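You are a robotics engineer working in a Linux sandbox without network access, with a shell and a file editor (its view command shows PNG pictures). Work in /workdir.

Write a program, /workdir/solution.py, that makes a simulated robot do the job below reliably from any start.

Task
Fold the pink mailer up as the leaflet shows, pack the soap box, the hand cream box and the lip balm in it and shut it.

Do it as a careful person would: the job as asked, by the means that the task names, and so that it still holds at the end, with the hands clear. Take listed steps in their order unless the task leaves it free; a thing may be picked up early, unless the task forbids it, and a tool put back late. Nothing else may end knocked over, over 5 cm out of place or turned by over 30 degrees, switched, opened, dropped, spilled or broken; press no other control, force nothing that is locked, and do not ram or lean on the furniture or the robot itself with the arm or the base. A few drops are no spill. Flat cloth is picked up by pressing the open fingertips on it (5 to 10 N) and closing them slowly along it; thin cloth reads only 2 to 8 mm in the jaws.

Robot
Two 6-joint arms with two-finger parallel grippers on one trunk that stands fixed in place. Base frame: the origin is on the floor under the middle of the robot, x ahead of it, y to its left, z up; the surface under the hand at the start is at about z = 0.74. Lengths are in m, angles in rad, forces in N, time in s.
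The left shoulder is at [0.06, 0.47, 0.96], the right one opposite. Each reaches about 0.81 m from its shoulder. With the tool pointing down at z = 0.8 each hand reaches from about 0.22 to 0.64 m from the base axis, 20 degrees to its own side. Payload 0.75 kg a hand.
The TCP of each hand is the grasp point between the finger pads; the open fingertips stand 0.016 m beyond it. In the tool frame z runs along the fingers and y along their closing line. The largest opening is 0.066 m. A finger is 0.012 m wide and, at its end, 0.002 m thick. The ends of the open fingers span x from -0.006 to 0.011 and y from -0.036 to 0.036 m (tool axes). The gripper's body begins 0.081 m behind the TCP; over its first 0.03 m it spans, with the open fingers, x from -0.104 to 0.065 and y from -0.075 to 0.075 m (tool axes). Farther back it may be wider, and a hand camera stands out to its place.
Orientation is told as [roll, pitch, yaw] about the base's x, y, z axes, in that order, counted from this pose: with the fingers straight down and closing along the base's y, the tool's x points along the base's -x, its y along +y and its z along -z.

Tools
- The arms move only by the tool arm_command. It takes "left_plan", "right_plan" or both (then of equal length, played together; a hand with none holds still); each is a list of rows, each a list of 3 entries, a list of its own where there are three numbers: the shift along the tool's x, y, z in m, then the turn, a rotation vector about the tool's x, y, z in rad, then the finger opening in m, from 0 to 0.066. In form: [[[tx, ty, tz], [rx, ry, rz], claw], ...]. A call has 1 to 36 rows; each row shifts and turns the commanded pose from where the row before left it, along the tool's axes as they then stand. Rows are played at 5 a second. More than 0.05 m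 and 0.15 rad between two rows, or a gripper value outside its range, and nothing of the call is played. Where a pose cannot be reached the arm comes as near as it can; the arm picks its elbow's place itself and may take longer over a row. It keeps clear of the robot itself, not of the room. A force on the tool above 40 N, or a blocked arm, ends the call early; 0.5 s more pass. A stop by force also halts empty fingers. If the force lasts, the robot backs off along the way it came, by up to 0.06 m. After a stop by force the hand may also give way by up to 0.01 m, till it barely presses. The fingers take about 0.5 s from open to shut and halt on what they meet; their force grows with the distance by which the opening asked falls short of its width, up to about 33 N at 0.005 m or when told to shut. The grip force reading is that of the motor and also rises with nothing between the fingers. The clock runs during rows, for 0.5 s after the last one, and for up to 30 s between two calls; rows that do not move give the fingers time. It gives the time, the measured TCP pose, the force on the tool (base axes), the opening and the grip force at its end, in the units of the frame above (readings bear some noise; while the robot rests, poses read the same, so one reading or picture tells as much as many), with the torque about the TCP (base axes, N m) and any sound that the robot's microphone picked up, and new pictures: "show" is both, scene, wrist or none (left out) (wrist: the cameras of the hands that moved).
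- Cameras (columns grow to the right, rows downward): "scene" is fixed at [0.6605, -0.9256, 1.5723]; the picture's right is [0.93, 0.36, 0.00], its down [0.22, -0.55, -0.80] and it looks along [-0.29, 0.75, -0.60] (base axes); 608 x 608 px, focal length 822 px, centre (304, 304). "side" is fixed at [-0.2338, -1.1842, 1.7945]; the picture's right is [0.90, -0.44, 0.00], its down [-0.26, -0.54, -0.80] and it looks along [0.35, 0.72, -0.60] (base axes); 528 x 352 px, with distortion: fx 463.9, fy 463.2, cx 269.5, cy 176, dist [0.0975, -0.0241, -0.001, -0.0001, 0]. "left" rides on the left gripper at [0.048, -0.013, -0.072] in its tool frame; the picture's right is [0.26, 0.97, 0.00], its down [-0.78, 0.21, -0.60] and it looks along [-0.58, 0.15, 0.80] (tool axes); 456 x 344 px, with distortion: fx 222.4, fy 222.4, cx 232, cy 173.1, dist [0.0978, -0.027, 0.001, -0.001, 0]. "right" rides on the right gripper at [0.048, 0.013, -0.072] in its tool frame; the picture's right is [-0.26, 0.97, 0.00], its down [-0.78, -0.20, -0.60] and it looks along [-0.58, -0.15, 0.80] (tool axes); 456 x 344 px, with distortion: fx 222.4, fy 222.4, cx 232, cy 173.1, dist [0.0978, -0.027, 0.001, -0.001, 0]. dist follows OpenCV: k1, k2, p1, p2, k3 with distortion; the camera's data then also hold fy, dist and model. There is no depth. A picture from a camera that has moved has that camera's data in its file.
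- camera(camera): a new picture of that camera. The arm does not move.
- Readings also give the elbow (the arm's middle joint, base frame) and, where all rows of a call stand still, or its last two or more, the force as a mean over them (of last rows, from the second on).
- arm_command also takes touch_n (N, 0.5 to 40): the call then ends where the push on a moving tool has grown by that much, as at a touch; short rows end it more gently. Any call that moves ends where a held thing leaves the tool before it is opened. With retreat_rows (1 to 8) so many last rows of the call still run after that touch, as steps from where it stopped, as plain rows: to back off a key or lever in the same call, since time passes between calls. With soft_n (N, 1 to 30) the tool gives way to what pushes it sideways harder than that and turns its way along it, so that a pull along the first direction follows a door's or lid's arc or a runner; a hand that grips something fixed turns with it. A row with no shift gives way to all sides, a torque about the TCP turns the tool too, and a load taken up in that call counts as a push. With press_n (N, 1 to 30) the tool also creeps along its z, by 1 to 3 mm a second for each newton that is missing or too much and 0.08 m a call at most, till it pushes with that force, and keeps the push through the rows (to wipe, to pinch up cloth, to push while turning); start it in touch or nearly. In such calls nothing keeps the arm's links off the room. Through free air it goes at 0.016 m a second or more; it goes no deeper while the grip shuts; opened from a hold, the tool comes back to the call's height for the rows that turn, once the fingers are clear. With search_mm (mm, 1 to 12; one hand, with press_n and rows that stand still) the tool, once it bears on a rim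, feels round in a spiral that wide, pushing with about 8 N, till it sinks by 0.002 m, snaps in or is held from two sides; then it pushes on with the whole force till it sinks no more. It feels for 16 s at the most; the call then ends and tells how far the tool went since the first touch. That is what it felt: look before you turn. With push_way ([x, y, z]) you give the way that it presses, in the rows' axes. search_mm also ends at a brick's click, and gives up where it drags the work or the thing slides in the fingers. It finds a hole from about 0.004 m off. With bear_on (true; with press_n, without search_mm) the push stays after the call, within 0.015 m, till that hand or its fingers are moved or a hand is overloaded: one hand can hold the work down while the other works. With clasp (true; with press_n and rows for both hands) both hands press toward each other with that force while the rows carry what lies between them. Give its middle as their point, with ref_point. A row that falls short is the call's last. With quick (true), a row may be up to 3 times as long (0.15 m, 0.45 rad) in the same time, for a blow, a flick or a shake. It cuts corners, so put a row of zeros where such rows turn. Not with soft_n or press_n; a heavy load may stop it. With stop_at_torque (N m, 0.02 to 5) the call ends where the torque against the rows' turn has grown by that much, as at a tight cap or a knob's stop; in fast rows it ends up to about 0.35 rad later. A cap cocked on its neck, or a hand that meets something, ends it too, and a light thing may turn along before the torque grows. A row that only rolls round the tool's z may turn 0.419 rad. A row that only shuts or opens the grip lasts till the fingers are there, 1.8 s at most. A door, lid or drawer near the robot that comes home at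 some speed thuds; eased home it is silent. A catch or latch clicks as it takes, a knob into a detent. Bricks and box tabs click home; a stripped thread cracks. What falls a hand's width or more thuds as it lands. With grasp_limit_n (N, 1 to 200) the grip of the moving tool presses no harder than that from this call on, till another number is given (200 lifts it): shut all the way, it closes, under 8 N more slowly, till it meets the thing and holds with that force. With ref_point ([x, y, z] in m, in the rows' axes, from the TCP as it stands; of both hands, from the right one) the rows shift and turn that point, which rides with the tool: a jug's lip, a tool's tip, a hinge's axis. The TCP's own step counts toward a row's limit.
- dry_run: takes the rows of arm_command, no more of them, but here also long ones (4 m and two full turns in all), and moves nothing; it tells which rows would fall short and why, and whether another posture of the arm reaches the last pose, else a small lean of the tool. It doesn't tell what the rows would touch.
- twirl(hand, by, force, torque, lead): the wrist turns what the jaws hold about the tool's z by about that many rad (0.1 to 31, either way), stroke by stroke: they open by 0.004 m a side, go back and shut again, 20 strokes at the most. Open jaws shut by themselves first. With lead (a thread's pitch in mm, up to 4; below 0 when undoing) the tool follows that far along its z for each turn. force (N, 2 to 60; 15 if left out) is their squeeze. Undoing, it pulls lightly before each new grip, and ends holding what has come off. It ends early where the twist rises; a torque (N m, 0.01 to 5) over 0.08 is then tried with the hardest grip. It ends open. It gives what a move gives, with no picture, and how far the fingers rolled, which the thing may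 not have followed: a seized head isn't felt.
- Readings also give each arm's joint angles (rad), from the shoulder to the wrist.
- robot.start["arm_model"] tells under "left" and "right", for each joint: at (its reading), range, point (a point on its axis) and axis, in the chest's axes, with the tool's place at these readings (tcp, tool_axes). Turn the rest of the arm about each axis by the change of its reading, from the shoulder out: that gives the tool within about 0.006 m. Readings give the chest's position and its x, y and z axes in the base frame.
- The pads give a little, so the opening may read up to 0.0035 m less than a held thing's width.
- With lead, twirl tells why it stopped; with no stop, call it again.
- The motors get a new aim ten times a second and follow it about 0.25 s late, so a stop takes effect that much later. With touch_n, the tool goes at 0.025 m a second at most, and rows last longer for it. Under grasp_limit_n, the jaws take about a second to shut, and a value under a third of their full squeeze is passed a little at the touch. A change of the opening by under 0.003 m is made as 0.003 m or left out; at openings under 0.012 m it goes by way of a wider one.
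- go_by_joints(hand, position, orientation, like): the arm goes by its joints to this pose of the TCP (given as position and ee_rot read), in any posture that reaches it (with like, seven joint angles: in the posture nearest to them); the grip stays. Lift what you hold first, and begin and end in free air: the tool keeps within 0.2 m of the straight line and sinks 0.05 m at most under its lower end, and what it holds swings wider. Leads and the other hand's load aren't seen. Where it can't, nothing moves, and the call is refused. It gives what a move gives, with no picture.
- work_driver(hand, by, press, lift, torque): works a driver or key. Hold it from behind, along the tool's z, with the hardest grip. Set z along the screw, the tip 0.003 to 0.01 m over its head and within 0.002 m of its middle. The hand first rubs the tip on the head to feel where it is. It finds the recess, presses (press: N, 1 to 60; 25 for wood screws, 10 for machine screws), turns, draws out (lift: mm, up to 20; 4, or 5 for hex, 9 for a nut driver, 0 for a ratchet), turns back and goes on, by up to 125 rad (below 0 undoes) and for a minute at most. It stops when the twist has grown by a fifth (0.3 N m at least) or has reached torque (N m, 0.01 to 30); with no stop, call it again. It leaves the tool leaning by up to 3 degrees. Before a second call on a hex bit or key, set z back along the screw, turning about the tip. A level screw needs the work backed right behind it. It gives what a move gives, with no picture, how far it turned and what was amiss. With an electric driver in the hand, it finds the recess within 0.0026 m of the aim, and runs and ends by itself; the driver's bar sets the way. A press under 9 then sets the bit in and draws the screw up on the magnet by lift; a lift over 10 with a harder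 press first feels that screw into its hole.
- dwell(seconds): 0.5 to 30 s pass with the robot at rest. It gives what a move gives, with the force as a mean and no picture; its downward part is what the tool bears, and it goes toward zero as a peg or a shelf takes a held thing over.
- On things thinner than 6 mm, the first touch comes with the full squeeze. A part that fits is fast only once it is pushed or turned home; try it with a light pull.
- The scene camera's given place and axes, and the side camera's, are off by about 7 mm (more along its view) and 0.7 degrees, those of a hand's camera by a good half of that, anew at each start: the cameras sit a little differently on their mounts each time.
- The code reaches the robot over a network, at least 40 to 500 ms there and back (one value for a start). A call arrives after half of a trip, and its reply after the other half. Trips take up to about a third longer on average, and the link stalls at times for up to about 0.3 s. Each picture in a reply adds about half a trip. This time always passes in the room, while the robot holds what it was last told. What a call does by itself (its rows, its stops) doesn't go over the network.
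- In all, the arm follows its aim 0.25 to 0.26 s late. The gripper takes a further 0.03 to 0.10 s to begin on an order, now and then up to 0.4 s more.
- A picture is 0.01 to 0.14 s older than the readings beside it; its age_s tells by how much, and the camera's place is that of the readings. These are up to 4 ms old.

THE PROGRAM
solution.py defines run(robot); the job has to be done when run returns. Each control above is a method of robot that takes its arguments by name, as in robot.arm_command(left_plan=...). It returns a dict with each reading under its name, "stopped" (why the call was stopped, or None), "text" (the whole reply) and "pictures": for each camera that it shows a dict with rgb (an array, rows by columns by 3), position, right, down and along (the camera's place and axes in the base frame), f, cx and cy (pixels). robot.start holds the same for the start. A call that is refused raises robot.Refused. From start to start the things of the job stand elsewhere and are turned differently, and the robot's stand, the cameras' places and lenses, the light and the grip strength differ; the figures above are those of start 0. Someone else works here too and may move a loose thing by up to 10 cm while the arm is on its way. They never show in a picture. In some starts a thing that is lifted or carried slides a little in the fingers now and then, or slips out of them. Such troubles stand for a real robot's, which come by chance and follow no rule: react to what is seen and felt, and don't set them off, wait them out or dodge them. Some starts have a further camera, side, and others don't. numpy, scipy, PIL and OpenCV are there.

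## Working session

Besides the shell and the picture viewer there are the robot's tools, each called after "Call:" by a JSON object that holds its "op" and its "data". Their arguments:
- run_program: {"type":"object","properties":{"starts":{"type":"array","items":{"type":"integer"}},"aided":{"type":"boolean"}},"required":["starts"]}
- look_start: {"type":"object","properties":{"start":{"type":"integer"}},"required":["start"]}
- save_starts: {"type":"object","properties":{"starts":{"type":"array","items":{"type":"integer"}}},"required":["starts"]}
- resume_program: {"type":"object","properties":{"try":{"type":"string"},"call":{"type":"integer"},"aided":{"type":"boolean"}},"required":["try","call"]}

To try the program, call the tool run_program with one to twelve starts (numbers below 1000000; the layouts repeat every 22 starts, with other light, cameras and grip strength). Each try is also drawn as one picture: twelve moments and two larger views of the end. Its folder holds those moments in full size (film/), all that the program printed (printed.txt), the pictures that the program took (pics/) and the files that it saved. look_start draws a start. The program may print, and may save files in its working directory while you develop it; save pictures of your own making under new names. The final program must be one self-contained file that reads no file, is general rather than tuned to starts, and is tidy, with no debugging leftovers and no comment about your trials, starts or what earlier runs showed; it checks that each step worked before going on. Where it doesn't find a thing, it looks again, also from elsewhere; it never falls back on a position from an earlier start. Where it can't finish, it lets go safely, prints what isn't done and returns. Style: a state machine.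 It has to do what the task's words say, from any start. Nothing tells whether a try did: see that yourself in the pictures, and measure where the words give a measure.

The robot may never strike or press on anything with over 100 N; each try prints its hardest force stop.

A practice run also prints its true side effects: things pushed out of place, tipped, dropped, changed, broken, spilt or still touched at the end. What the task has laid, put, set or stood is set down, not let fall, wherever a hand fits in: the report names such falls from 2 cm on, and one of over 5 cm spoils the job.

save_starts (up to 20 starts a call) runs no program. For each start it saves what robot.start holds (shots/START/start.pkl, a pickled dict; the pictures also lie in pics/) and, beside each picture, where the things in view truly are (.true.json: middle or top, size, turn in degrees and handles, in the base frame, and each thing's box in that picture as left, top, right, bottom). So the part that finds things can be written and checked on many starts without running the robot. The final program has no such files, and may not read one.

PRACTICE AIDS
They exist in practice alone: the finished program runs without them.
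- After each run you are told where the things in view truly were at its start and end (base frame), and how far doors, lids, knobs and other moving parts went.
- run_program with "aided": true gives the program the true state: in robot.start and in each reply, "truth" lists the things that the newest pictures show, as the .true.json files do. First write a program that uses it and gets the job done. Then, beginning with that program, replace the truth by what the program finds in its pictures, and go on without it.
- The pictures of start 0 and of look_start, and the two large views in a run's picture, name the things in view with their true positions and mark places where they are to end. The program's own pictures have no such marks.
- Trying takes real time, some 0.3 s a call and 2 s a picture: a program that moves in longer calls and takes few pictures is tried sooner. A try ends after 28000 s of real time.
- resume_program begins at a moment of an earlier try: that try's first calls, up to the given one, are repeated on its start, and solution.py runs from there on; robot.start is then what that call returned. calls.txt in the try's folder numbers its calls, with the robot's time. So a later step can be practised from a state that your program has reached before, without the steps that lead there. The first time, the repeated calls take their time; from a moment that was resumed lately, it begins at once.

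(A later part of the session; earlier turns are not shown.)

Call:
{"op": "run_program", "data": {"starts": [130,131,132,134,137,138,139,141,143,145,146,148], "aided": true}}

```text
start 130: the program ran to its end; ended at 1534 s after 779 calls; force stops 0; side effects: none; picture: runs/092_start130/film.png
truly, at the start (base frame, m): pink mailer middle [0.285, -0.093, 0.741], turned -100.0 degrees; soap box middle [0.394, -0.422, 0.748], turned -130.0 degrees; pink mailer inside top [0.288, -0.094, 0.743], turned -100.0 degrees; hand cream box middle [0.483, -0.278, 0.748], turned 51.0 degrees; lip balm middle [0.267, 0.373, 0.748], turned 112.0 degrees; caddy handle middle [0.325, -0.455, 0.812], turned 180.0 degrees; orange bottle middle [0.405, -0.515, 0.782], turned -90.0 degrees; pink mailer right lid wing middle [0.439, -0.231, 0.741], turned to 0.0 degrees (shut 90.0, open 0.0); pink mailer right back ear middle [0.35, -0.226, 0.741], turned to 0.0 degrees (shut 90.0, open 0.0); purple bottle middle [0.405, -0.59, 0.782], turned -90.0 degrees; pink mailer left outer wall middle [0.306, 0.035, 0.741], turned to -0.0 degrees (shut 90.0, open 0.0); pink mailer left wall top middle [0.312, 0.069, 0.741], turned to 0.0 degrees (shut 90.0, open 0.0); purple cap middle [0.295, -0.535, 0.754], turned 180.0 degrees; pink mailer left front ear middle [0.219, 0.039, 0.741], turned to -0.0 degrees (shut 90.0, open 0.0); pink mailer right inner wall middle [0.251, -0.29, 0.741], turned to 0.0 degrees (shut 90.0, open 0.0); pink mailer left inner wall middle [0.318, 0.103, 0.741], turned to 0.0 degrees (shut 90.0, open 0.0)
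truly, at the end (base frame, m): caddy handle middle [0.325, -0.455, 0.812], turned 180.0 degrees; pink mailer left wall top middle [0.402, 0.116, 0.804], turned to 92.6 degrees (shut 90.0, open 0.0); pink mailer right wall top middle [0.391, -0.074, 0.805], turned to 90.2 degrees (shut 90.0, open 0.0); pink mailer left outer wall middle [0.402, 0.119, 0.773], turned to 89.6 degrees (shut 90.0, open 0.0); pink mailer left lid wing middle [0.402, 0.108, 0.779], turned to 89.0 degrees (shut 90.0, open 0.0); pink mailer left inner wall middle [0.401, 0.112, 0.773], turned to 86.7 degrees (shut 90.0, open 0.0); orange bottle middle [0.405, -0.515, 0.782], turned -90.0 degrees; pink mailer right outer wall middle [0.39, -0.077, 0.773], turned to 89.6 degrees (shut 90.0, open 0.0); pink mailer right lid wing middle [0.392, -0.066, 0.779], turned to 89.0 degrees (shut 90.0, open 0.0); pink mailer right inner wall middle [0.391, -0.07, 0.774], turned to 89.2 degrees (shut 90.0, open 0.0); purple cap middle [0.295, -0.535, 0.754], turned 180.0 degrees; pink mailer lid middle [0.397, 0.021, 0.802], turned to 91.5 degrees (shut 90.0, open 0.0); pink mailer front wall middle [0.339, 0.024, 0.773], turned to 89.4 degrees (shut 90.0, open 0.0); pink mailer tuck flap middle [0.342, 0.024, 0.772], turned to 88.1 degrees (shut 90.0, open 0.0); purple bottle middle [0.405, -0.59, 0.782], turned -90.0 degrees; green cap middle [0.295, -0.605, 0.754], turned 180.0 degrees
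truly, parts that move: pink mailer right lid wing turns from 90 (shut) to 0 (open) degrees: 0 at the start, 0 to 89.8 on the way, 89 at the end; pink mailer right back ear turns from 90 (shut) to 0 (open) degrees: 0 at the start, -7.8 to 133.7 on the way, 89.5 at the end; pink mailer left outer wall turns from 90 (shut) to 0 (open) degrees: -0 at the start, -0.1 to 90.4 on the way, 89.6 at the end; pink mailer left wall top turns from 90 (shut) to 0 (open) degrees: 0 at the start, 0 to 99.1 on the way, 92.6 at the end; pink mailer left front ear turns from 90 (shut) to 0 (open) degrees: -0 at the start, -22 to 149 on the way, 89.5 at the end; pink mailer right inner wall turns from 90 (shut) to 0 (open) degrees: 0 at the start, -0.1 to 107.8 on the way, 89.2 at the end; pink mailer left inner wall turns from 90 (shut) to 0 (open) degrees: 0 at the start, 0 to 106.9 on the way, 86.7 at the end; pink mailer right wall top turns from 90 (shut) to 0 (open) degrees: 0 at the start, 0 to 90.2 on the way, 90.2 at the end

start 131: the program ran to its end; ended at 892 s after 439 calls; force stops 0; side effects: none; picture: runs/092_start131/film.png
truly, at the start (base frame, m): pink mailer middle [0.305, 0.031, 0.741], turned -100.0 degrees; soap box middle [0.481, -0.411, 0.748], turned 33.0 degrees; pink mailer inside top [0.309, 0.03, 0.743], turned -100.0 degrees; hand cream box middle [0.417, -0.241, 0.748], turned -13.0 degrees; lip balm middle [0.532, 0.189, 0.748], turned -153.0 degrees; caddy handle middle [0.325, -0.455, 0.812], turned 180.0 degrees; pink mailer back wall middle [0.392, 0.015, 0.741], turned to -0.0 degrees (shut 90.0, open 0.0); pink mailer left outer wall middle [0.328, 0.159, 0.741], turned to -0.0 degrees (shut 90.0, open 0.0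); pink mailer left back ear middle [0.411, 0.134, 0.741], turned to 0.0 degrees (shut 90.0, open 0.0); pink mailer left wall top middle [0.334, 0.193, 0.741], turned to 0.0 degrees (shut 90.0, open 0.0); pink mailer front wall middle [0.218, 0.046, 0.741], turned to 0.0 degrees (shut 90.0, open 0.0); pink mailer left front ear middle [0.241, 0.164, 0.741], turned to -0.0 degrees (shut 90.0, open 0.0); pink mailer lid middle [0.477, 0.0, 0.741], turned to -0.0 degrees (shut 90.0, open 0.0); pink mailer left inner wall middle [0.34, 0.227, 0.741], turned to 0.0 degrees (shut 90.0, open 0.0); pink mailer left lid wing middle [0.496, 0.109, 0.741], turned to 0.0 degrees (shut 90.0, open 0.0); pink mailer right back ear middle [0.369, -0.102, 0.741], turned to 0.0 degrees (shut 90.0, open 0.0)
truly, at the end (base frame, m): pink mailer middle [0.415, 0.02, 0.742], turned -86.0 degrees; soap box middle [0.481, -0.411, 0.748], turned 33.0 degrees; pink mailer inside top [0.419, 0.02, 0.743], turned -86.0 degrees; hand cream box middle [0.389, -0.301, 0.748], turned -17.0 degrees; lip balm middle [0.535, 0.283, 0.748], turned -153.0 degrees; pink mailer right front ear middle [0.337, -0.106, 0.743], turned to 1.3 degrees (shut 90.0, open 0.0); pink mailer left wall top middle [0.404, 0.184, 0.742], turned to 1.0 degrees (shut 90.0, open 0.0); pink mailer left inner wall middle [0.402, 0.219, 0.742], turned to 0.0 degrees (shut 90.0, open 0.0); pink mailer right wall top middle [0.427, -0.145, 0.742], turned to 0.6 degrees (shut 90.0, open 0.0); pink mailer left outer wall middle [0.406, 0.15, 0.741], turned to -0.0 degrees (shut 90.0, open 0.0); pink mailer left lid wing middle [0.533, 0.138, 0.834], turned to 12.0 degrees (shut 90.0, open 0.0); pink mailer right inner wall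 middle [0.429, -0.179, 0.743], turned to 0.4 degrees (shut 90.0, open 0.0); pink mailer right outer wall middle [0.424, -0.11, 0.742], turned to 0.6 degrees (shut 90.0, open 0.0); pink mailer left front ear middle [0.321, 0.134, 0.742], turned to 0.2 degrees (shut 90.0, open 0.0); pink mailer left back ear middle [0.476, 0.144, 0.769], turned to -1.1 degrees (shut 90.0, open 0.0); pink mailer right back ear middle [0.493, -0.095, 0.769], turned to -1.1 degrees (shut 90.0, open 0.0)
truly, parts that move: pink mailer back wall turns from 90 (shut) to 0 (open) degrees: -0 at the start, -0 to 113.1 on the way, 65.5 at the end; pink mailer left outer wall turns from 90 (shut) to 0 (open) degrees: -0 at the start, -1.7 to 0.2 on the way, -0 at the end; pink mailer left back ear turns from 90 (shut) to 0 (open) degrees: 0 at the start, -3.2 to 0 on the way, -1.1 at the end; pink mailer left wall top turns from 90 (shut) to 0 (open) degrees: 0 at the start, 0 to 1.4 on the way, 1 at the end; pink mailer front wall turns from 90 (shut) to 0 (open) degrees: 0 at the start, 0 to 1.1 on the way, 1 at the end; pink mailer left front ear turns from 90 (shut) to 0 (open) degrees: -0 at the start, -0 to 0.2 on the way, 0.2 at the end; pink mailer lid turns from 90 (shut) to 0 (open) degrees: -0 at the start, -41.2 to 9.5 on the way, -31.7 at the end; pink mailer left inner wall turns from 90 (shut) to 0 (open) degrees: 0 at the start, 0 to 0 on the way, 0 at the end
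make room: the lip balm is not where it was
make room: the lip balm is not where it was
fold the front wall: the fingers missed the card
fold the front wall: the fingers missed the card
fold the front wall: the fingers missed the card

start 132: the program ran to its end; ended at 1685 s after 866 calls; force stops 0; side effects: none; picture: runs/092_start132/film.png
truly, at the start (base frame, m): pink mailer middle [0.309, 0.004, 0.741], turned -107.0 degrees; soap box middle [0.355, -0.297, 0.748], turned 45.0 degrees; pink mailer inside top [0.313, 0.003, 0.743], turned -107.0 degrees; hand cream box middle [0.53, -0.213, 0.748], turned -170.0 degrees; lip balm middle [0.413, 0.314, 0.748], turned 162.0 degrees; pink mailer left outer wall middle [0.347, 0.128, 0.741], turned to -0.0 degrees (shut 90.0, open 0.0); pink mailer left wall top middle [0.357, 0.162, 0.741], turned to 0.0 degrees (shut 90.0, open 0.0); pink mailer left front ear middle [0.261, 0.144, 0.741], turned to -0.0 degrees (shut 90.0, open 0.0); pink mailer left back ear middle [0.427, 0.094, 0.741], turned to 0.0 degrees (shut 90.0, open 0.0); pink mailer left inner wall middle [0.367, 0.195, 0.741], turned to 0.0 degrees (shut 90.0, open 0.0); pink mailer front wall middle [0.225, 0.029, 0.741], turned to 0.0 degrees (shut 90.0, open 0.0); pink mailer back wall middle [0.394, -0.022, 0.741], turned to -0.0 degrees (shut 90.0, open 0.0); pink mailer right back ear middle [0.357, -0.136, 0.741], turned to 0.0 degrees (shut 90.0, open 0.0); caddy handle middle [0.325, -0.455, 0.812], turned -180.0 degrees; pink mailer right inner wall middle [0.252, -0.187, 0.741], turned to 0.0 degrees (shut 90.0, open 0.0); pink mailer right lid wing middle [0.445, -0.152, 0.741], turned to 0.0 degrees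 (shut 90.0, open 0.0)
truly, at the end (base frame, m): caddy handle middle [0.325, -0.455, 0.812], turned -180.0 degrees; pink mailer left wall top middle [0.41, 0.109, 0.805], turned to 90.3 degrees (shut 90.0, open 0.0); pink mailer right wall top middle [0.416, -0.081, 0.804], turned to 94.9 degrees (shut 90.0, open 0.0); pink mailer left outer wall middle [0.41, 0.113, 0.773], turned to 89.6 degrees (shut 90.0, open 0.0); pink mailer left lid wing middle [0.412, 0.101, 0.779], turned to 89.0 degrees (shut 90.0, open 0.0); pink mailer left inner wall middle [0.411, 0.105, 0.773], turned to 89.1 degrees (shut 90.0, open 0.0); orange bottle middle [0.405, -0.515, 0.782], turned -90.0 degrees; pink mailer right outer wall middle [0.416, -0.084, 0.773], turned to 89.6 degrees (shut 90.0, open 0.0); pink mailer right lid wing middle [0.416, -0.073, 0.779], turned to 88.7 degrees (shut 90.0, open 0.0); pink mailer right inner wall middle [0.416, -0.078, 0.773], turned to 84.7 degrees (shut 90.0, open 0.0); purple cap middle [0.295, -0.535, 0.754], turned -180.0 degrees; pink mailer lid middle [0.413, 0.014, 0.802], turned to 91.2 degrees (shut 90.0, open 0.0); pink mailer front wall middle [0.356, 0.012, 0.773], turned to 89.2 degrees (shut 90.0, open 0.0); pink mailer tuck flap middle [0.359, 0.013, 0.772], turned to 88.4 degrees (shut 90.0, open 0.0); purple bottle middle [0.405, -0.59, 0.782], turned -90.0 degrees; green cap middle [0.295, -0.605, 0.754], turned -180.0 degrees
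truly, parts that move: pink mailer left outer wall turns from 90 (shut) to 0 (open) degrees: -0 at the start, -3.5 to 90.4 on the way, 89.6 at the end; pink mailer left wall top turns from 90 (shut) to 0 (open) degrees: 0 at the start, 0 to 97.3 on the way, 90.3 at the end; pink mailer left front ear turns from 90 (shut) to 0 (open) degrees: -0 at the start, -16.2 to 149.4 on the way, 89.5 at the end; pink mailer left back ear turns from 90 (shut) to 0 (open) degrees: 0 at the start, -7.5 to 137.2 on the way, 89.5 at the end; pink mailer left inner wall turns from 90 (shut) to 0 (open) degrees: 0 at the start, 0 to 109.8 on the way, 89.1 at the end; pink mailer front wall turns from 90 (shut) to 0 (open) degrees: 0 at the start, 0 to 143.7 on the way, 89.2 at the end; pink mailer back wall turns from 90 (shut) to 0 (open) degrees: -0 at the start, -0 to 117.4 on the way, 91.2 at the end; pink mailer right back ear turns from 90 (shut) to 0 (open) degrees: 0 at the start, -1.1 to 137.6 on the way, 89.5 at the end
make room: the fingers missed the lip balm
pack the hand cream box: the hand cream box is not where it was
pack the hand cream box: the hand cream box is not where it was
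pack the lip balm: an item slipped out of the fingers

start 134: the program ran to its end; ended at 1453 s after 736 calls; force stops 0; side effects: none; picture: runs/092_start134/film.png
truly, at the start (base frame, m): pink mailer middle [0.277, 0.09, 0.741], turned -119.0 degrees; soap box middle [0.502, -0.235, 0.748], turned 113.0 degrees; pink mailer inside top [0.281, 0.088, 0.743], turned -119.0 degrees; hand cream box middle [0.36, -0.227, 0.748], turned -76.0 degrees; lip balm middle [0.374, 0.407, 0.748], turned 75.0 degrees; pink mailer right lid wing middle [0.375, -0.092, 0.741], turned to 0.0 degrees (shut 90.0, open 0.0); pink mailer right back ear middle [0.294, -0.057, 0.741], turned to 0.0 degrees (shut 90.0, open 0.0); pink mailer lid middle [0.429, 0.004, 0.741], turned to -0.0 degrees (shut 90.0, open 0.0); pink mailer tuck flap middle [0.501, -0.036, 0.741], turned to -0.0 degrees (shut 90.0, open 0.0); caddy handle middle [0.325, -0.355, 0.812], turned 180.0 degrees; pink mailer back wall middle [0.354, 0.047, 0.741], turned to -0.0 degrees (shut 90.0, open 0.0); pink mailer right outer wall middle [0.213, -0.023, 0.741], turned to -0.0 degrees (shut 90.0, open 0.0); pink mailer left outer wall middle [0.341, 0.203, 0.741], turned to -0.0 degrees (shut 90.0, open 0.0); pink mailer right wall top middle [0.196, -0.054, 0.741], turned to 0.0 degrees (shut 90.0, open 0.0); pink mailer left wall top middle [0.358, 0.234, 0.741], turned to 0.0 degrees (shut 90.0, open 0.0); pink mailer left inner wall middle [0.375, 0.263, 0.741], turned to 0.0 degrees (shut 90.0, open 0.0)
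truly, at the end (base frame, m): caddy handle middle [0.325, -0.355, 0.812], turned 180.0 degrees; orange bottle middle [0.405, -0.415, 0.782], turned -90.0 degrees; purple cap middle [0.295, -0.435, 0.754], turned 180.0 degrees; pink mailer left wall top middle [0.41, 0.115, 0.804], turned to 92.8 degrees (shut 90.0, open 0.0); purple bottle middle [0.405, -0.49, 0.782], turned -90.0 degrees; pink mailer left outer wall middle [0.41, 0.118, 0.773], turned to 89.6 degrees (shut 90.0, open 0.0); pink mailer left lid wing middle [0.411, 0.107, 0.779], turned to 89.0 degrees (shut 90.0, open 0.0); pink mailer left inner wall middle [0.41, 0.111, 0.773], turned to 86.6 degrees (shut 90.0, open 0.0); pink mailer right wall top middle [0.408, -0.076, 0.804], turned to 94.6 degrees (shut 90.0, open 0.0); green cap middle [0.295, -0.505, 0.754], turned 180.0 degrees; pink mailer right outer wall middle [0.408, -0.079, 0.773], turned to 89.6 degrees (shut 90.0, open 0.0); pink mailer right lid wing middle [0.409, -0.068, 0.779], turned to 87.9 degrees (shut 90.0, open 0.0); pink mailer right inner wall middle [0.408, -0.072, 0.773], turned to 85.8 degrees (shut 90.0, open 0.0); green bottle middle [0.405, -0.565, 0.782], turned -90.0 degrees; pink mailer lid middle [0.41, 0.02, 0.802], turned to 91.3 degrees (shut 90.0, open 0.0); pink mailer front wall middle [0.352, 0.02, 0.773], turned to 89.3 degrees (shut 90.0, open 0.0)
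truly, parts that move: pink mailer right lid wing turns from 90 (shut) to 0 (open) degrees: 0 at the start, 0 to 90.8 on the way, 87.9 at the end; pink mailer right back ear turns from 90 (shut) to 0 (open) degrees: 0 at the start, -7.1 to 134.6 on the way, 89.5 at the end; pink mailer lid turns from 90 (shut) to 0 (open) degrees: -0 at the start, -23.1 to 91.3 on the way, 91.3 at the end; pink mailer tuck flap turns from 90 (shut) to 0 (open) degrees: -0 at the start, -0 to 126.9 on the way, 88.3 at the end; pink mailer back wall turns from 90 (shut) to 0 (open) degrees: -0 at the start, -0 to 117.5 on the way, 91.1 at the end; pink mailer right outer wall turns from 90 (shut) to 0 (open) degrees: -0 at the start, -0 to 90.5 on the way, 89.6 at the end; pink mailer left outer wall turns from 90 (shut) to 0 (open) degrees: -0 at the start, -2.5 to 90.4 on the way, 89.6 at the end; pink mailer right wall top turns from 90 (shut) to 0 (open) degrees: 0 at the start, -0.4 to 94.9 on the way, 94.6 at the end

start 137: the program ran to its end; ended at 1565 s after 835 calls; force stops 0; side effects: none; picture: runs/092_start137/film.png
truly, at the start (base frame, m): pink mailer middle [0.299, -0.036, 0.741], turned -77.0 degrees; soap box middle [0.362, -0.336, 0.748], turned 6.0 degrees; pink mailer inside top [0.303, -0.035, 0.743], turned -77.0 degrees; hand cream box middle [0.602, -0.33, 0.748], turned 137.0 degrees; lip balm middle [0.326, 0.419, 0.748], turned -86.0 degrees; pink mailer left back ear middle [0.355, 0.101, 0.741], turned to 0.0 degrees (shut 90.0, open 0.0); pink mailer left outer wall middle [0.269, 0.09, 0.741], turned to -0.0 degrees (shut 90.0, open 0.0); pink mailer left wall top middle [0.261, 0.124, 0.741], turned to 0.0 degrees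 (shut 90.0, open 0.0); pink mailer right inner wall middle [0.345, -0.23, 0.741], turned to 0.0 degrees (shut 90.0, open 0.0); pink mailer right wall top middle [0.337, -0.196, 0.741], turned to 0.0 degrees (shut 90.0, open 0.0); pink mailer left inner wall middle [0.253, 0.158, 0.741], turned to 0.0 degrees (shut 90.0, open 0.0); pink mailer left lid wing middle [0.443, 0.112, 0.741], turned to 0.0 degrees (shut 90.0, open 0.0); pink mailer right outer wall middle [0.329, -0.163, 0.741], turned to -0.0 degrees (shut 90.0, open 0.0); pink mailer right back ear middle [0.411, -0.133, 0.741], turned to 0.0 degrees (shut 90.0, open 0.0); pink mailer back wall middle [0.384, -0.016, 0.741], turned to -0.0 degrees (shut 90.0, open 0.0); pink mailer right front ear middle [0.242, -0.173, 0.741], turned to -0.0 degrees (shut 90.0, open 0.0)
truly, at the end (base frame, m): caddy handle middle [0.325, -0.455, 0.812], turned 180.0 degrees; pink mailer left wall top middle [0.418, 0.121, 0.804], turned to 90.7 degrees (shut 90.0, open 0.0); pink mailer left outer wall middle [0.418, 0.124, 0.773], turned to 89.6 degrees (shut 90.0, open 0.0); pink mailer left lid wing middle [0.419, 0.113, 0.779], turned to 89.0 degrees (shut 90.0, open 0.0); pink mailer left inner wall middle [0.418, 0.117, 0.773], turned to 88.7 degrees (shut 90.0, open 0.0); pink mailer right wall top middle [0.418, -0.07, 0.805], turned to 86.9 degrees (shut 90.0, open 0.0); orange bottle middle [0.405, -0.515, 0.782], turned -90.0 degrees; pink mailer right outer wall middle [0.418, -0.073, 0.773], turned to 89.6 degrees (shut 90.0, open 0.0); purple cap middle [0.295, -0.535, 0.754], turned 180.0 degrees; pink mailer right inner wall middle [0.418, -0.067, 0.774], turned to 93.5 degrees (shut 90.0, open 0.0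); pink mailer lid middle [0.418, 0.025, 0.802], turned to 91.5 degrees (shut 90.0, open 0.0); pink mailer front wall middle [0.361, 0.025, 0.773], turned to 89.4 degrees (shut 90.0, open 0.0); pink mailer tuck flap middle [0.364, 0.025, 0.772], turned to 88.1 degrees (shut 90.0, open 0.0); purple bottle middle [0.405, -0.59, 0.782], turned -90.0 degrees; pink mailer back wall middle [0.474, 0.025, 0.773], turned to 90.9 degrees (shut 90.0, open 0.0); green cap middle [0.295, -0.605, 0.754], turned 180.0 degrees
truly, parts that move: pink mailer left back ear turns from 90 (shut) to 0 (open) degrees: 0 at the start, -8.1 to 137.5 on the way, 89.5 at the end; pink mailer left outer wall turns from 90 (shut) to 0 (open) degrees: -0 at the start, -3.8 to 90.4 on the way, 89.6 at the end; pink mailer left wall top turns from 90 (shut) to 0 (open) degrees: 0 at the start, -0.1 to 99.2 on the way, 90.7 at the end; pink mailer right inner wall turns from 90 (shut) to 0 (open) degrees: 0 at the start, 0 to 114.2 on the way, 93.5 at the end; pink mailer right wall top turns from 90 (shut) to 0 (open) degrees: 0 at the start, -0.1 to 86.9 on the way, 86.9 at the end; pink mailer left inner wall turns from 90 (shut) to 0 (open) degrees: 0 at the start, 0 to 106.9 on the way, 88.7 at the end; pink mailer left lid wing turns from 90 (shut) to 0 (open) degrees: 0 at the start, -0.7 to 90.1 on the way, 89 at the end; pink mailer right outer wall turns from 90 (shut) to 0 (open) degrees: -0 at the start, -0.2 to 90.4 on the way, 89.6 at the end
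pack the hand cream box: an item slipped out of the fingers
pack the hand cream box: an item slipped out of the fingers
pack the lip balm: an item slipped out of the fingers
pack the lip balm: the lip balm is not where it was

start 138: the program ran to its end; ended at 1498 s after 835 calls; force stops 0; side effects: none; picture: runs/092_start138/film.png
truly, at the start (base frame, m): pink mailer middle [0.313, -0.018, 0.741], turned -63.0 degrees; soap box middle [0.573, -0.217, 0.748], turned 169.0 degrees; pink mailer inside top [0.317, -0.016, 0.743], turned -63.0 degrees; hand cream box middle [0.445, -0.362, 0.748], turned 71.0 degrees; lip balm middle [0.419, 0.311, 0.748], turned 117.0 degrees; caddy handle middle [0.375, -0.405, 0.812], turned 180.0 degrees; pink mailer right inner wall middle [0.403, -0.195, 0.741], turned to 0.0 degrees (shut 90.0, open 0.0); pink mailer right wall top middle [0.388, -0.165, 0.741], turned to 0.0 degrees (shut 90.0, open 0.0); pink mailer right outer wall middle [0.372, -0.134, 0.741], turned to -0.0 degrees (shut 90.0, open 0.0); pink mailer right front ear middle [0.29, -0.164, 0.741], turned to -0.0 degrees (shut 90.0, open 0.0); orange bottle middle [0.455, -0.465, 0.782], turned -90.0 degrees; pink mailer left outer wall middle [0.254, 0.098, 0.741], turned to -0.0 degrees (shut 90.0, open 0.0); pink mailer right back ear middle [0.445, -0.086, 0.741], turned to 0.0 degrees (shut 90.0, open 0.0); pink mailer left back ear middle [0.336, 0.128, 0.741], turned to 0.0 degrees (shut 90.0, open 0.0); pink mailer left wall top middle [0.239, 0.129, 0.741], turned to 0.0 degrees (shut 90.0, open 0.0); purple cap middle [0.345, -0.485, 0.754], turned 180.0 degrees
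truly, at the end (base frame, m): caddy handle middle [0.375, -0.405, 0.812], turned 180.0 degrees; pink mailer left wall top middle [0.411, 0.112, 0.804], turned to 94.9 degrees (shut 90.0, open 0.0); purple cap middle [0.345, -0.485, 0.754], turned 180.0 degrees; orange bottle middle [0.455, -0.465, 0.782], turned -90.0 degrees; pink mailer left outer wall middle [0.411, 0.115, 0.773], turned to 89.6 degrees (shut 90.0, open 0.0); pink mailer right wall top middle [0.406, -0.078, 0.804], turned to 94.3 degrees (shut 90.0, open 0.0); pink mailer left lid wing middle [0.412, 0.105, 0.779], turned to 88.0 degrees (shut 90.0, open 0.0); pink mailer left inner wall middle [0.411, 0.109, 0.773], turned to 85.5 degrees (shut 90.0, open 0.0); pink mailer right outer wall middle [0.405, -0.081, 0.773], turned to 89.6 degrees (shut 90.0, open 0.0); pink mailer right lid wing middle [0.407, -0.071, 0.779], turned to 88.0 degrees (shut 90.0, open 0.0); pink mailer right inner wall middle [0.406, -0.075, 0.773], turned to 86.0 degrees (shut 90.0, open 0.0); green cap middle [0.345, -0.555, 0.754], turned 180.0 degrees; purple bottle middle [0.455, -0.54, 0.782], turned -90.0 degrees; pink mailer lid middle [0.409, 0.017, 0.802], turned to 91.3 degrees (shut 90.0, open 0.0); pink mailer front wall middle [0.352, 0.019, 0.773], turned to 89.2 degrees (shut 90.0, open 0.0); pink mailer back wall middle [0.464, 0.015, 0.773], turned to 91.1 degrees (shut 90.0, open 0.0)
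truly, parts that move: pink mailer right inner wall turns from 90 (shut) to 0 (open) degrees: 0 at the start, 0 to 107.6 on the way, 86 at the end; pink mailer right wall top turns from 90 (shut) to 0 (open) degrees: 0 at the start, 0 to 95 on the way, 94.3 at the end; pink mailer right outer wall turns from 90 (shut) to 0 (open) degrees: -0 at the start, -0.7 to 90.4 on the way, 89.6 at the end; pink mailer right front ear turns from 90 (shut) to 0 (open) degrees: -0 at the start, -21.9 to 140.2 on the way, 89.5 at the end; pink mailer left outer wall turns from 90 (shut) to 0 (open) degrees: -0 at the start, -2.3 to 90.3 on the way, 89.6 at the end; pink mailer right back ear turns from 90 (shut) to 0 (open) degrees: 0 at the start, -1.1 to 133.1 on the way, 89.5 at the end; pink mailer left back ear turns from 90 (shut) to 0 (open) degrees: 0 at the start, -10.2 to 130.5 on the way, 89.5 at the end; pink mailer left wall top turns from 90 (shut) to 0 (open) degrees: 0 at the start, -0.1 to 96.8 on the way, 94.9 at the end
pack the hand cream box: the hand cream box is not where it was

start 139: the program ran to its end; ended at 1442 s after 771 calls; force stops 0; side effects: none; picture: runs/092_start139/film.png
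truly, at the start (base frame, m): pink mailer middle [0.304, 0.03, 0.741], turned -102.0 degrees; soap box middle [0.313, -0.315, 0.748], turned 43.0 degrees; pink mailer inside top [0.308, 0.029, 0.743], turned -102.0 degrees; hand cream box middle [0.394, -0.226, 0.748], turned 86.0 degrees; lip balm middle [0.484, 0.231, 0.748], turned -93.0 degrees; caddy handle middle [0.375, -0.405, 0.812], turned 180.0 degrees; pink mailer right lid wing middle [0.451, -0.116, 0.741], turned to 0.0 degrees (shut 90.0, open 0.0); pink mailer right back ear middle [0.363, -0.106, 0.741], turned to 0.0 degrees (shut 90.0, open 0.0); orange bottle middle [0.455, -0.465, 0.782], turned -90.0 degrees; pink mailer front wall middle [0.219, 0.049, 0.741], turned to 0.0 degrees (shut 90.0, open 0.0); pink mailer left front ear middle [0.246, 0.165, 0.741], turned to -0.0 degrees (shut 90.0, open 0.0); pink mailer left outer wall middle [0.332, 0.157, 0.741], turned to -0.0 degrees (shut 90.0, open 0.0); pink mailer right inner wall middle [0.261, -0.165, 0.741], turned to 0.0 degrees (shut 90.0, open 0.0); pink mailer right wall top middle [0.269, -0.131, 0.741], turned to 0.0 degrees (shut 90.0, open 0.0); pink mailer left wall top middle [0.34, 0.191, 0.741], turned to 0.0 degrees (shut 90.0, open 0.0); pink mailer right outer wall middle [0.276, -0.097, 0.741], turned to -0.0 degrees (shut 90.0, open 0.0)
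truly, at the end (base frame, m): caddy handle middle [0.375, -0.405, 0.812], turned 180.0 degrees; pink mailer left wall top middle [0.417, 0.103, 0.804], turned to 91.4 degrees (shut 90.0, open 0.0); pink mailer right wall top middle [0.414, -0.088, 0.804], turned to 94.9 degrees (shut 90.0, open 0.0); purple cap middle [0.345, -0.485, 0.754], turned 180.0 degrees; orange bottle middle [0.455, -0.465, 0.782], turned -90.0 degrees; pink mailer left outer wall middle [0.417, 0.106, 0.773], turned to 89.6 degrees (shut 90.0, open 0.0); pink mailer left lid wing middle [0.418, 0.095, 0.779], turned to 89.0 degrees (shut 90.0, open 0.0); pink mailer right outer wall middle [0.414, -0.091, 0.773], turned to 89.6 degrees (shut 90.0, open 0.0); pink mailer left inner wall middle [0.417, 0.099, 0.773], turned to 88.0 degrees (shut 90.0, open 0.0); pink mailer right lid wing middle [0.415, -0.08, 0.779], turned to 88.1 degrees (shut 90.0, open 0.0); pink mailer right inner wall middle [0.414, -0.084, 0.773], turned to 85.3 degrees (shut 90.0, open 0.0); green cap middle [0.345, -0.555, 0.754], turned 180.0 degrees; purple bottle middle [0.455, -0.54, 0.782], turned -90.0 degrees; pink mailer lid middle [0.416, 0.008, 0.802], turned to 91.4 degrees (shut 90.0, open 0.0); pink mailer front wall middle [0.359, 0.008, 0.773], turned to 89.3 degrees (shut 90.0, open 0.0); pink mailer back wall middle [0.471, 0.007, 0.773], turned to 91.0 degrees (shut 90.0, open 0.0)
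truly, parts that move: pink mailer right lid wing turns from 90 (shut) to 0 (open) degrees: 0 at the start, 0 to 89.9 on the way, 88.1 at the end; pink mailer right back ear turns from 90 (shut) to 0 (open) degrees: 0 at the start, -1 to 132.2 on the way, 89.5 at the end; pink mailer front wall turns from 90 (shut) to 0 (open) degrees: 0 at the start, 0 to 145.9 on the way, 89.3 at the end; pink mailer left front ear turns from 90 (shut) to 0 (open) degrees: -0 at the start, -22.1 to 142.2 on the way, 89.5 at the end; pink mailer left outer wall turns from 90 (shut) to 0 (open) degrees: -0 at the start, -3.7 to 90.4 on the way, 89.6 at the end; pink mailer right inner wall turns from 90 (shut) to 0 (open) degrees: 0 at the start, -0.1 to 108.5 on the way, 85.3 at the end; pink mailer right wall top turns from 90 (shut) to 0 (open) degrees: 0 at the start, 0 to 95 on the way, 94.9 at the end; pink mailer left wall top turns from 90 (shut) to 0 (open) degrees: 0 at the start, -1.1 to 98.5 on the way, 91.4 at the end
fold the lid's wings in: a hand cannot get there

start 141: the program ran to its end; ended at 1663 s after 704 calls; force stops 0; side effects: none; picture: runs/092_start141/film.png
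truly, at the start (base frame, m): pink mailer middle [0.342, 0.004, 0.741], turned -90.0 degrees; soap box middle [0.456, -0.199, 0.748], turned -177.0 degrees; pink mailer inside top [0.346, 0.004, 0.743], turned -90.0 degrees; hand cream box middle [0.344, -0.295, 0.748], turned 62.0 degrees; lip balm middle [0.601, 0.242, 0.748], turned 17.0 degrees; pink mailer left outer wall middle [0.342, 0.134, 0.741], turned to -0.0 degrees (shut 90.0, open 0.0); pink mailer left wall top middle [0.342, 0.169, 0.741], turned to 0.0 degrees (shut 90.0, open 0.0); pink mailer left front ear middle [0.255, 0.124, 0.741], turned to -0.0 degrees (shut 90.0, open 0.0); pink mailer left back ear middle [0.428, 0.125, 0.741], turned to 0.0 degrees (shut 90.0, open 0.0); pink mailer left inner wall middle [0.341, 0.203, 0.741], turned to 0.0 degrees (shut 90.0, open 0.0); pink mailer front wall middle [0.255, 0.004, 0.741], turned to 0.0 degrees (shut 90.0, open 0.0); pink mailer back wall middle [0.431, 0.005, 0.741], turned to -0.0 degrees (shut 90.0, open 0.0); caddy handle middle [0.375, -0.405, 0.812], turned 180.0 degrees; pink mailer right inner wall middle [0.343, -0.195, 0.741], turned to 0.0 degrees (shut 90.0, open 0.0); pink mailer right wall top middle [0.343, -0.161, 0.741], turned to 0.0 degrees (shut 90.0, open 0.0); pink mailer left lid wing middle [0.517, 0.116, 0.741], turned to 0.0 degrees (shut 90.0, open 0.0)
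truly, at the end (base frame, m): caddy handle middle [0.375, -0.405, 0.812], turned 180.0 degrees; pink mailer left wall top middle [0.413, 0.101, 0.804], turned to 93.3 degrees (shut 90.0, open 0.0); pink mailer right wall top middle [0.408, -0.089, 0.804], turned to 94.9 degrees (shut 90.0, open 0.0); purple cap middle [0.345, -0.485, 0.754], turned 180.0 degrees; orange bottle middle [0.455, -0.465, 0.782], turned -90.0 degrees; pink mailer left outer wall middle [0.413, 0.105, 0.773], turned to 89.6 degrees (shut 90.0, open 0.0); pink mailer right outer wall middle [0.408, -0.092, 0.773], turned to 89.6 degrees (shut 90.0, open 0.0); pink mailer left lid wing middle [0.414, 0.094, 0.779], turned to 89.0 degrees (shut 90.0, open 0.0); pink mailer right lid wing middle [0.409, -0.082, 0.779], turned to 88.2 degrees (shut 90.0, open 0.0); pink mailer right inner wall middle [0.408, -0.086, 0.773], turned to 85.2 degrees (shut 90.0, open 0.0); green cap middle [0.345, -0.555, 0.754], turned 180.0 degrees; purple bottle middle [0.455, -0.54, 0.782], turned -90.0 degrees; pink mailer lid middle [0.411, 0.006, 0.802], turned to 91.5 degrees (shut 90.0, open 0.0); pink mailer front wall middle [0.354, 0.008, 0.773], turned to 89.4 degrees (shut 90.0, open 0.0); pink mailer back wall middle [0.466, 0.005, 0.773], turned to 90.9 degrees (shut 90.0, open 0.0); orange cap middle [0.345, -0.625, 0.754], turned 180.0 degrees
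truly, parts that move: pink mailer left outer wall turns from 90 (shut) to 0 (open) degrees: -0 at the start, -3.7 to 90.4 on the way, 89.6 at the end; pink mailer left wall top turns from 90 (shut) to 0 (open) degrees: 0 at the start, 0 to 98.9 on the way, 93.3 at the end; pink mailer left front ear turns from 90 (shut) to 0 (open) degrees: -0 at the start, -27.8 to 148.9 on the way, 89.5 at the end; pink mailer left back ear turns from 90 (shut) to 0 (open) degrees: 0 at the start, -9 to 134.9 on the way, 89.5 at the end; pink mailer left inner wall turns from 90 (shut) to 0 (open) degrees: 0 at the start, 0 to 107.8 on the way, 86.1 at the end; pink mailer front wall turns from 90 (shut) to 0 (open) degrees: 0 at the start, 0 to 148.1 on the way, 89.4 at the end; pink mailer back wall turns from 90 (shut) to 0 (open) degrees: -0 at the start, -0 to 117 on the way, 90.9 at the end; pink mailer right inner wall turns from 90 (shut) to 0 (open) degrees: 0 at the start, 0 to 107.1 on the way, 85.2 at the end
make room: the fingers missed the soap box

start 143: the program ran to its end; ended at 1607 s after 797 calls; force stops 0; side effects: none; picture: runs/092_start143/film.png
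truly, at the start (base frame, m): pink mailer middle [0.295, -0.063, 0.741], turned -86.0 degrees; soap box middle [0.494, -0.277, 0.748], turned 133.0 degrees; pink mailer inside top [0.299, -0.062, 0.743], turned -86.0 degrees; hand cream box middle [0.359, -0.384, 0.748], turned -170.0 degrees; lip balm middle [0.409, 0.186, 0.748], turned 105.0 degrees; caddy handle middle [0.325, -0.455, 0.812], turned -180.0 degrees; pink mailer left back ear middle [0.372, 0.064, 0.741], turned to 0.0 degrees (shut 90.0, open 0.0); pink mailer left outer wall middle [0.285, 0.067, 0.741], turned to -0.0 degrees (shut 90.0, open 0.0); orange bottle middle [0.405, -0.515, 0.782], turned -90.0 degrees; pink mailer left wall top middle [0.282, 0.102, 0.741], turned to 0.0 degrees (shut 90.0, open 0.0); pink mailer back wall middle [0.383, -0.056, 0.741], turned to -0.0 degrees (shut 90.0, open 0.0); pink mailer left lid wing middle [0.461, 0.061, 0.741], turned to 0.0 degrees (shut 90.0, open 0.0); pink mailer left inner wall middle [0.28, 0.136, 0.741], turned to 0.0 degrees (shut 90.0, open 0.0); pink mailer lid middle [0.469, -0.049, 0.741], turned to -0.0 degrees (shut 90.0, open 0.0); pink mailer left front ear middle [0.199, 0.05, 0.741], turned to -0.0 degrees (shut 90.0, open 0.0); purple bottle middle [0.405, -0.59, 0.782], turned -90.0 degrees
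truly, at the end (base frame, m): caddy handle middle [0.325, -0.455, 0.812], turned -180.0 degrees; pink mailer left wall top middle [0.406, 0.105, 0.805], turned to 89.6 degrees (shut 90.0, open 0.0); pink mailer right wall top middle [0.394, -0.085, 0.804], turned to 94.9 degrees (shut 90.0, open 0.0); pink mailer left outer wall middle [0.406, 0.109, 0.773], turned to 89.6 degrees (shut 90.0, open 0.0); pink mailer left lid wing middle [0.407, 0.097, 0.779], turned to 89.0 degrees (shut 90.0, open 0.0); pink mailer left inner wall middle [0.406, 0.102, 0.774], turned to 89.7 degrees (shut 90.0, open 0.0); pink mailer right outer wall middle [0.394, -0.088, 0.773], turned to 89.6 degrees (shut 90.0, open 0.0); orange bottle middle [0.405, -0.515, 0.782], turned -90.0 degrees; pink mailer right lid wing middle [0.396, -0.077, 0.779], turned to 88.5 degrees (shut 90.0, open 0.0); pink mailer right inner wall middle [0.395, -0.081, 0.773], turned to 85.0 degrees (shut 90.0, open 0.0); purple cap middle [0.295, -0.535, 0.754], turned -180.0 degrees; pink mailer lid middle [0.401, 0.01, 0.802], turned to 91.5 degrees (shut 90.0, open 0.0); pink mailer front wall middle [0.343, 0.014, 0.773], turned to 89.4 degrees (shut 90.0, open 0.0); purple bottle middle [0.405, -0.59, 0.782], turned -90.0 degrees; green cap middle [0.295, -0.605, 0.754], turned -180.0 degrees; pink mailer back wall middle [0.456, 0.007, 0.773], turned to 90.9 degrees (shut 90.0, open 0.0)
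truly, parts that move: pink mailer left back ear turns from 90 (shut) to 0 (open) degrees: 0 at the start, -11.7 to 134.9 on the way, 89.5 at the end; pink mailer left outer wall turns from 90 (shut) to 0 (open) degrees: -0 at the start, -2.5 to 90.4 on the way, 89.6 at the end; pink mailer left wall top turns from 90 (shut) to 0 (open) degrees: 0 at the start, 0 to 94.2 on the way, 89.6 at the end; pink mailer back wall turns from 90 (shut) to 0 (open) degrees: -0 at the start, -0 to 124.7 on the way, 90.9 at the end; pink mailer left lid wing turns from 90 (shut) to 0 (open) degrees: 0 at the start, -2.7 to 90.7 on the way, 89 at the end; pink mailer left inner wall turns from 90 (shut) to 0 (open) degrees: 0 at the start, 0 to 108.3 on the way, 89.7 at the end; pink mailer lid turns from 90 (shut) to 0 (open) degrees: -0 at the start, -32.1 to 91.5 on the way, 91.5 at the end; pink mailer left front ear turns from 90 (shut) to 0 (open) degrees: -0 at the start, -20.8 to 147.8 on the way, 89.5 at the end
pack the lip balm: an item slipped out of the fingers

start 145: the program ran to its end; ended at 1457 s after 703 calls; force stops 0; side effects: none; picture: runs/092_start145/film.png
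truly, at the start (base frame, m): pink mailer middle [0.379, 0.022, 0.741], turned -60.0 degrees; soap box middle [0.562, -0.22, 0.748], turned -130.0 degrees; pink mailer inside top [0.382, 0.024, 0.743], turned -60.0 degrees; hand cream box middle [0.468, -0.358, 0.748], turned -145.0 degrees; lip balm middle [0.529, 0.377, 0.748], turned 86.0 degrees; caddy handle middle [0.375, -0.405, 0.812], turned -180.0 degrees; pink mailer left outer wall middle [0.314, 0.135, 0.741], turned to -0.0 degrees (shut 90.0, open 0.0); pink mailer left wall top middle [0.297, 0.165, 0.741], turned to 0.0 degrees (shut 90.0, open 0.0); pink mailer left inner wall middle [0.28, 0.195, 0.741], turned to 0.0 degrees (shut 90.0, open 0.0); pink mailer left back ear middle [0.394, 0.17, 0.741], turned to 0.0 degrees (shut 90.0, open 0.0); pink mailer left front ear middle [0.244, 0.083, 0.741], turned to -0.0 degrees (shut 90.0, open 0.0); pink mailer right inner wall middle [0.478, -0.15, 0.741], turned to 0.0 degrees (shut 90.0, open 0.0); pink mailer right front ear middle [0.363, -0.125, 0.741], turned to -0.0 degrees (shut 90.0, open 0.0); pink mailer right wall top middle [0.461, -0.121, 0.741], turned to 0.0 degrees (shut 90.0, open 0.0); pink mailer right outer wall middle [0.444, -0.09, 0.741], turned to -0.0 degrees (shut 90.0, open 0.0); pink mailer back wall middle [0.455, 0.066, 0.741], turned to -0.0 degrees (shut 90.0, open 0.0)
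truly, at the end (base frame, m): caddy handle middle [0.375, -0.405, 0.812], turned -180.0 degrees; pink mailer left wall top middle [0.404, 0.107, 0.805], turned to 89.6 degrees (shut 90.0, open 0.0); pink mailer right wall top middle [0.395, -0.083, 0.804], turned to 94.9 degrees (shut 90.0, open 0.0); purple cap middle [0.345, -0.485, 0.754], turned -180.0 degrees; orange bottle middle [0.455, -0.465, 0.782], turned -90.0 degrees; pink mailer left outer wall middle [0.404, 0.111, 0.773], turned to 89.6 degrees (shut 90.0, open 0.0); pink mailer left lid wing middle [0.405, 0.1, 0.779], turned to 89.0 degrees (shut 90.0, open 0.0); pink mailer left inner wall middle [0.404, 0.104, 0.774], turned to 89.7 degrees (shut 90.0, open 0.0); pink mailer right outer wall middle [0.395, -0.086, 0.773], turned to 89.6 degrees (shut 90.0, open 0.0); pink mailer right lid wing middle [0.397, -0.075, 0.779], turned to 88.3 degrees (shut 90.0, open 0.0); pink mailer right inner wall middle [0.396, -0.079, 0.773], turned to 85.2 degrees (shut 90.0, open 0.0); green cap middle [0.345, -0.555, 0.754], turned -180.0 degrees; purple bottle middle [0.455, -0.54, 0.782], turned -90.0 degrees; pink mailer lid middle [0.4, 0.012, 0.802], turned to 91.5 degrees (shut 90.0, open 0.0); pink mailer front wall middle [0.343, 0.015, 0.773], turned to 89.4 degrees (shut 90.0, open 0.0); pink mailer back wall middle [0.456, 0.01, 0.773], turned to 90.9 degrees (shut 90.0, open 0.0)
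truly, parts that move: pink mailer left outer wall turns from 90 (shut) to 0 (open) degrees: -0 at the start, -4 to 90.4 on the way, 89.6 at the end; pink mailer left wall top turns from 90 (shut) to 0 (open) degrees: 0 at the start, -0.1 to 99.2 on the way, 89.6 at the end; pink mailer left inner wall turns from 90 (shut) to 0 (open) degrees: 0 at the start, -0.1 to 108.1 on the way, 89.7 at the end; pink mailer left back ear turns from 90 (shut) to 0 (open) degrees: 0 at the start, -6.1 to 132.9 on the way, 89.5 at the end; pink mailer left front ear turns from 90 (shut) to 0 (open) degrees: -0 at the start, -29.8 to 148.6 on the way, 89.5 at the end; pink mailer right inner wall turns from 90 (shut) to 0 (open) degrees: 0 at the start, 0 to 107.7 on the way, 85.2 at the end; pink mailer right front ear turns from 90 (shut) to 0 (open) degrees: -0 at the start, -29.8 to 145.1 on the way, 89.5 at the end; pink mailer right wall top turns from 90 (shut) to 0 (open) degrees: 0 at the start, 0 to 98.9 on the way, 94.9 at the end

start 146: the program ran to its end; ended at 1666 s after 881 calls; force stops 0; side effects: none; picture: runs/092_start146/film.png
truly, at the start (base frame, m): pink mailer middle [0.325, -0.003, 0.741], turned -73.0 degrees; soap box middle [0.283, -0.338, 0.748], turned -116.0 degrees; pink mailer inside top [0.329, -0.002, 0.743], turned -73.0 degrees; hand cream box middle [0.446, -0.337, 0.748], turned 117.0 degrees; lip balm middle [0.37, 0.24, 0.748], turned -12.0 degrees; caddy handle middle [0.325, -0.455, 0.812], turned -180.0 degrees; pink mailer left outer wall middle [0.287, 0.121, 0.741], turned to -0.0 degrees (shut 90.0, open 0.0); pink mailer left back ear middle [0.372, 0.137, 0.741], turned to 0.0 degrees (shut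 90.0, open 0.0); pink mailer back wall middle [0.409, 0.023, 0.741], turned to -0.0 degrees (shut 90.0, open 0.0); pink mailer left wall top middle [0.276, 0.154, 0.741], turned to 0.0 degrees (shut 90.0, open 0.0); pink mailer left inner wall middle [0.266, 0.187, 0.741], turned to 0.0 degrees (shut 90.0, open 0.0); pink mailer left front ear middle [0.207, 0.086, 0.741], turned to -0.0 degrees (shut 90.0, open 0.0); orange bottle middle [0.405, -0.515, 0.782], turned -90.0 degrees; pink mailer left lid wing middle [0.459, 0.154, 0.741], turned to 0.0 degrees (shut 90.0, open 0.0); pink mailer front wall middle [0.241, -0.029, 0.741], turned to 0.0 degrees (shut 90.0, open 0.0); pink mailer lid middle [0.492, 0.048, 0.741], turned to -0.0 degrees (shut 90.0, open 0.0)
truly, at the end (base frame, m): caddy handle middle [0.325, -0.455, 0.812], turned -180.0 degrees; pink mailer left wall top middle [0.416, 0.101, 0.804], turned to 92.0 degrees (shut 90.0, open 0.0); pink mailer right wall top middle [0.416, -0.09, 0.804], turned to 94.9 degrees (shut 90.0, open 0.0); pink mailer left outer wall middle [0.416, 0.104, 0.773], turned to 89.6 degrees (shut 90.0, open 0.0); pink mailer right outer wall middle [0.416, -0.093, 0.773], turned to 89.6 degrees (shut 90.0, open 0.0); pink mailer left lid wing middle [0.417, 0.093, 0.779], turned to 89.0 degrees (shut 90.0, open 0.0); orange bottle middle [0.405, -0.515, 0.782], turned -90.0 degrees; pink mailer left inner wall middle [0.416, 0.097, 0.773], turned to 87.3 degrees (shut 90.0, open 0.0); pink mailer right lid wing middle [0.417, -0.082, 0.779], turned to 88.1 degrees (shut 90.0, open 0.0); pink mailer right inner wall middle [0.416, -0.087, 0.773], turned to 85.3 degrees (shut 90.0, open 0.0); purple cap middle [0.295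, -0.535, 0.754], turned -180.0 degrees; pink mailer lid middle [0.416, 0.005, 0.802], turned to 91.5 degrees (shut 90.0, open 0.0); purple bottle middle [0.405, -0.59, 0.782], turned -90.0 degrees; pink mailer front wall middle [0.359, 0.005, 0.773], turned to 89.4 degrees (shut 90.0, open 0.0); green cap middle [0.295, -0.605, 0.754], turned -180.0 degrees; pink mailer back wall middle [0.472, 0.005, 0.773], turned to 90.9 degrees (shut 90.0, open 0.0)
truly, parts that move: pink mailer left outer wall turns from 90 (shut) to 0 (open) degrees: -0 at the start, -4.3 to 90.4 on the way, 89.6 at the end; pink mailer left back ear turns from 90 (shut) to 0 (open) degrees: 0 at the start, -6.7 to 134.1 on the way, 89.5 at the end; pink mailer back wall turns from 90 (shut) to 0 (open) degrees: -0 at the start, -0 to 114 on the way, 90.9 at the end; pink mailer left wall top turns from 90 (shut) to 0 (open) degrees: 0 at the start, -1.6 to 99.1 on the way, 92 at the end; pink mailer left inner wall turns from 90 (shut) to 0 (open) degrees: 0 at the start, 0 to 107.7 on the way, 87.3 at the end; pink mailer left front ear turns from 90 (shut) to 0 (open) degrees: -0 at the start, -27.8 to 148.9 on the way, 89.5 at the end; pink mailer left lid wing turns from 90 (shut) to 0 (open) degrees: 0 at the start, -1.6 to 90.2 on the way, 89 at the end; pink mailer front wall turns from 90 (shut) to 0 (open) degrees: 0 at the start, 0 to 148.4 on the way, 89.4 at the end
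pack the soap box: the soap box is not where it was
pack the hand cream box: an item slipped out of the fingers
pack the lip balm: an item slipped out of the fingers

start 148: the program ran to its end; ended at 1520 s after 756 calls; force stops 0; side effects: none; picture: runs/092_start148/film.png
truly, at the start (base frame, m): pink mailer middle [0.362, 0.064, 0.741], turned -126.0 degrees; soap box middle [0.346, -0.317, 0.748], turned -17.0 degrees; pink mailer inside top [0.365, 0.062, 0.743], turned -126.0 degrees; hand cream box middle [0.367, -0.205, 0.748], turned -19.0 degrees; lip balm middle [0.583, 0.257, 0.748], turned -178.0 degrees; pink mailer front wall middle [0.291, 0.116, 0.741], turned to 0.0 degrees (shut 90.0, open 0.0); pink mailer left front ear middle [0.363, 0.212, 0.741], turned to -0.0 degrees (shut 90.0, open 0.0); pink mailer left outer wall middle [0.439, 0.169, 0.741], turned to -0.0 degrees (shut 90.0, open 0.0); pink mailer left wall top middle [0.459, 0.197, 0.741], turned to 0.0 degrees (shut 90.0, open 0.0); pink mailer back wall middle [0.433, 0.012, 0.741], turned to -0.0 degrees (shut 90.0, open 0.0); pink mailer right front ear middle [0.222, 0.018, 0.741], turned to -0.0 degrees (shut 90.0, open 0.0); pink mailer left back ear middle [0.503, 0.11, 0.741], turned to 0.0 degrees (shut 90.0, open 0.0); pink mailer left inner wall middle [0.48, 0.225, 0.741], turned to 0.0 degrees (shut 90.0, open 0.0); pink mailer right outer wall middle [0.286, -0.041, 0.741], turned to -0.0 degrees (shut 90.0, open 0.0); pink mailer right back ear middle [0.362, -0.084, 0.741], turned to 0.0 degrees (shut 90.0, open 0.0); pink mailer right inner wall middle [0.245, -0.097, 0.741], turned to 0.0 degrees (shut 90.0, open 0.0)
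truly, at the end (base frame, m): caddy handle middle [0.375, -0.405, 0.812], turned 180.0 degrees; pink mailer left wall top middle [0.413, 0.117, 0.805], turned to 89.9 degrees (shut 90.0, open 0.0); purple cap middle [0.345, -0.485, 0.754], turned 180.0 degrees; orange bottle middle [0.455, -0.465, 0.782], turned -90.0 degrees; pink mailer left outer wall middle [0.413, 0.12, 0.773], turned to 89.6 degrees (shut 90.0, open 0.0); pink mailer left lid wing middle [0.414, 0.109, 0.779], turned to 89.0 degrees (shut 90.0, open 0.0); pink mailer right wall top middle [0.407, -0.074, 0.804], turned to 94.9 degrees (shut 90.0, open 0.0); pink mailer right outer wall middle [0.407, -0.077, 0.773], turned to 89.6 degrees (shut 90.0, open 0.0); pink mailer right lid wing middle [0.409, -0.066, 0.779], turned to 88.3 degrees (shut 90.0, open 0.0); pink mailer right inner wall middle [0.408, -0.07, 0.773], turned to 85.1 degrees (shut 90.0, open 0.0); green cap middle [0.345, -0.555, 0.754], turned 180.0 degrees; purple bottle middle [0.455, -0.54, 0.782], turned -90.0 degrees; pink mailer lid middle [0.411, 0.022, 0.802], turned to 91.4 degrees (shut 90.0, open 0.0); pink mailer front wall middle [0.353, 0.023, 0.773], turned to 89.3 degrees (shut 90.0, open 0.0); pink mailer back wall middle [0.466, 0.02, 0.773], turned to 91.0 degrees (shut 90.0, open 0.0); orange cap middle [0.345, -0.625, 0.754], turned 180.0 degrees
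truly, parts that move: pink mailer front wall turns from 90 (shut) to 0 (open) degrees: 0 at the start, 0 to 147.1 on the way, 89.3 at the end; pink mailer left front ear turns from 90 (shut) to 0 (open) degrees: -0 at the start, -25.5 to 145.2 on the way, 89.5 at the end; pink mailer left outer wall turns from 90 (shut) to 0 (open) degrees: -0 at the start, -3.9 to 90.4 on the way, 89.6 at the end; pink mailer left wall top turns from 90 (shut) to 0 (open) degrees: 0 at the start, -0.1 to 98.4 on the way, 89.9 at the end; pink mailer back wall turns from 90 (shut) to 0 (open) degrees: -0 at the start, -0 to 115.8 on the way, 91 at the end; pink mailer right front ear turns from 90 (shut) to 0 (open) degrees: -0 at the start, -25.5 to 148 on the way, 89.5 at the end; pink mailer left back ear turns from 90 (shut) to 0 (open) degrees: 0 at the start, -6.2 to 131.9 on the way, 89.5 at the end; pink mailer left inner wall turns from 90 (shut) to 0 (open) degrees: 0 at the start, 0 to 107.9 on the way, 89.5 at the end
pack the lip balm: the lip balm is not where it was
```

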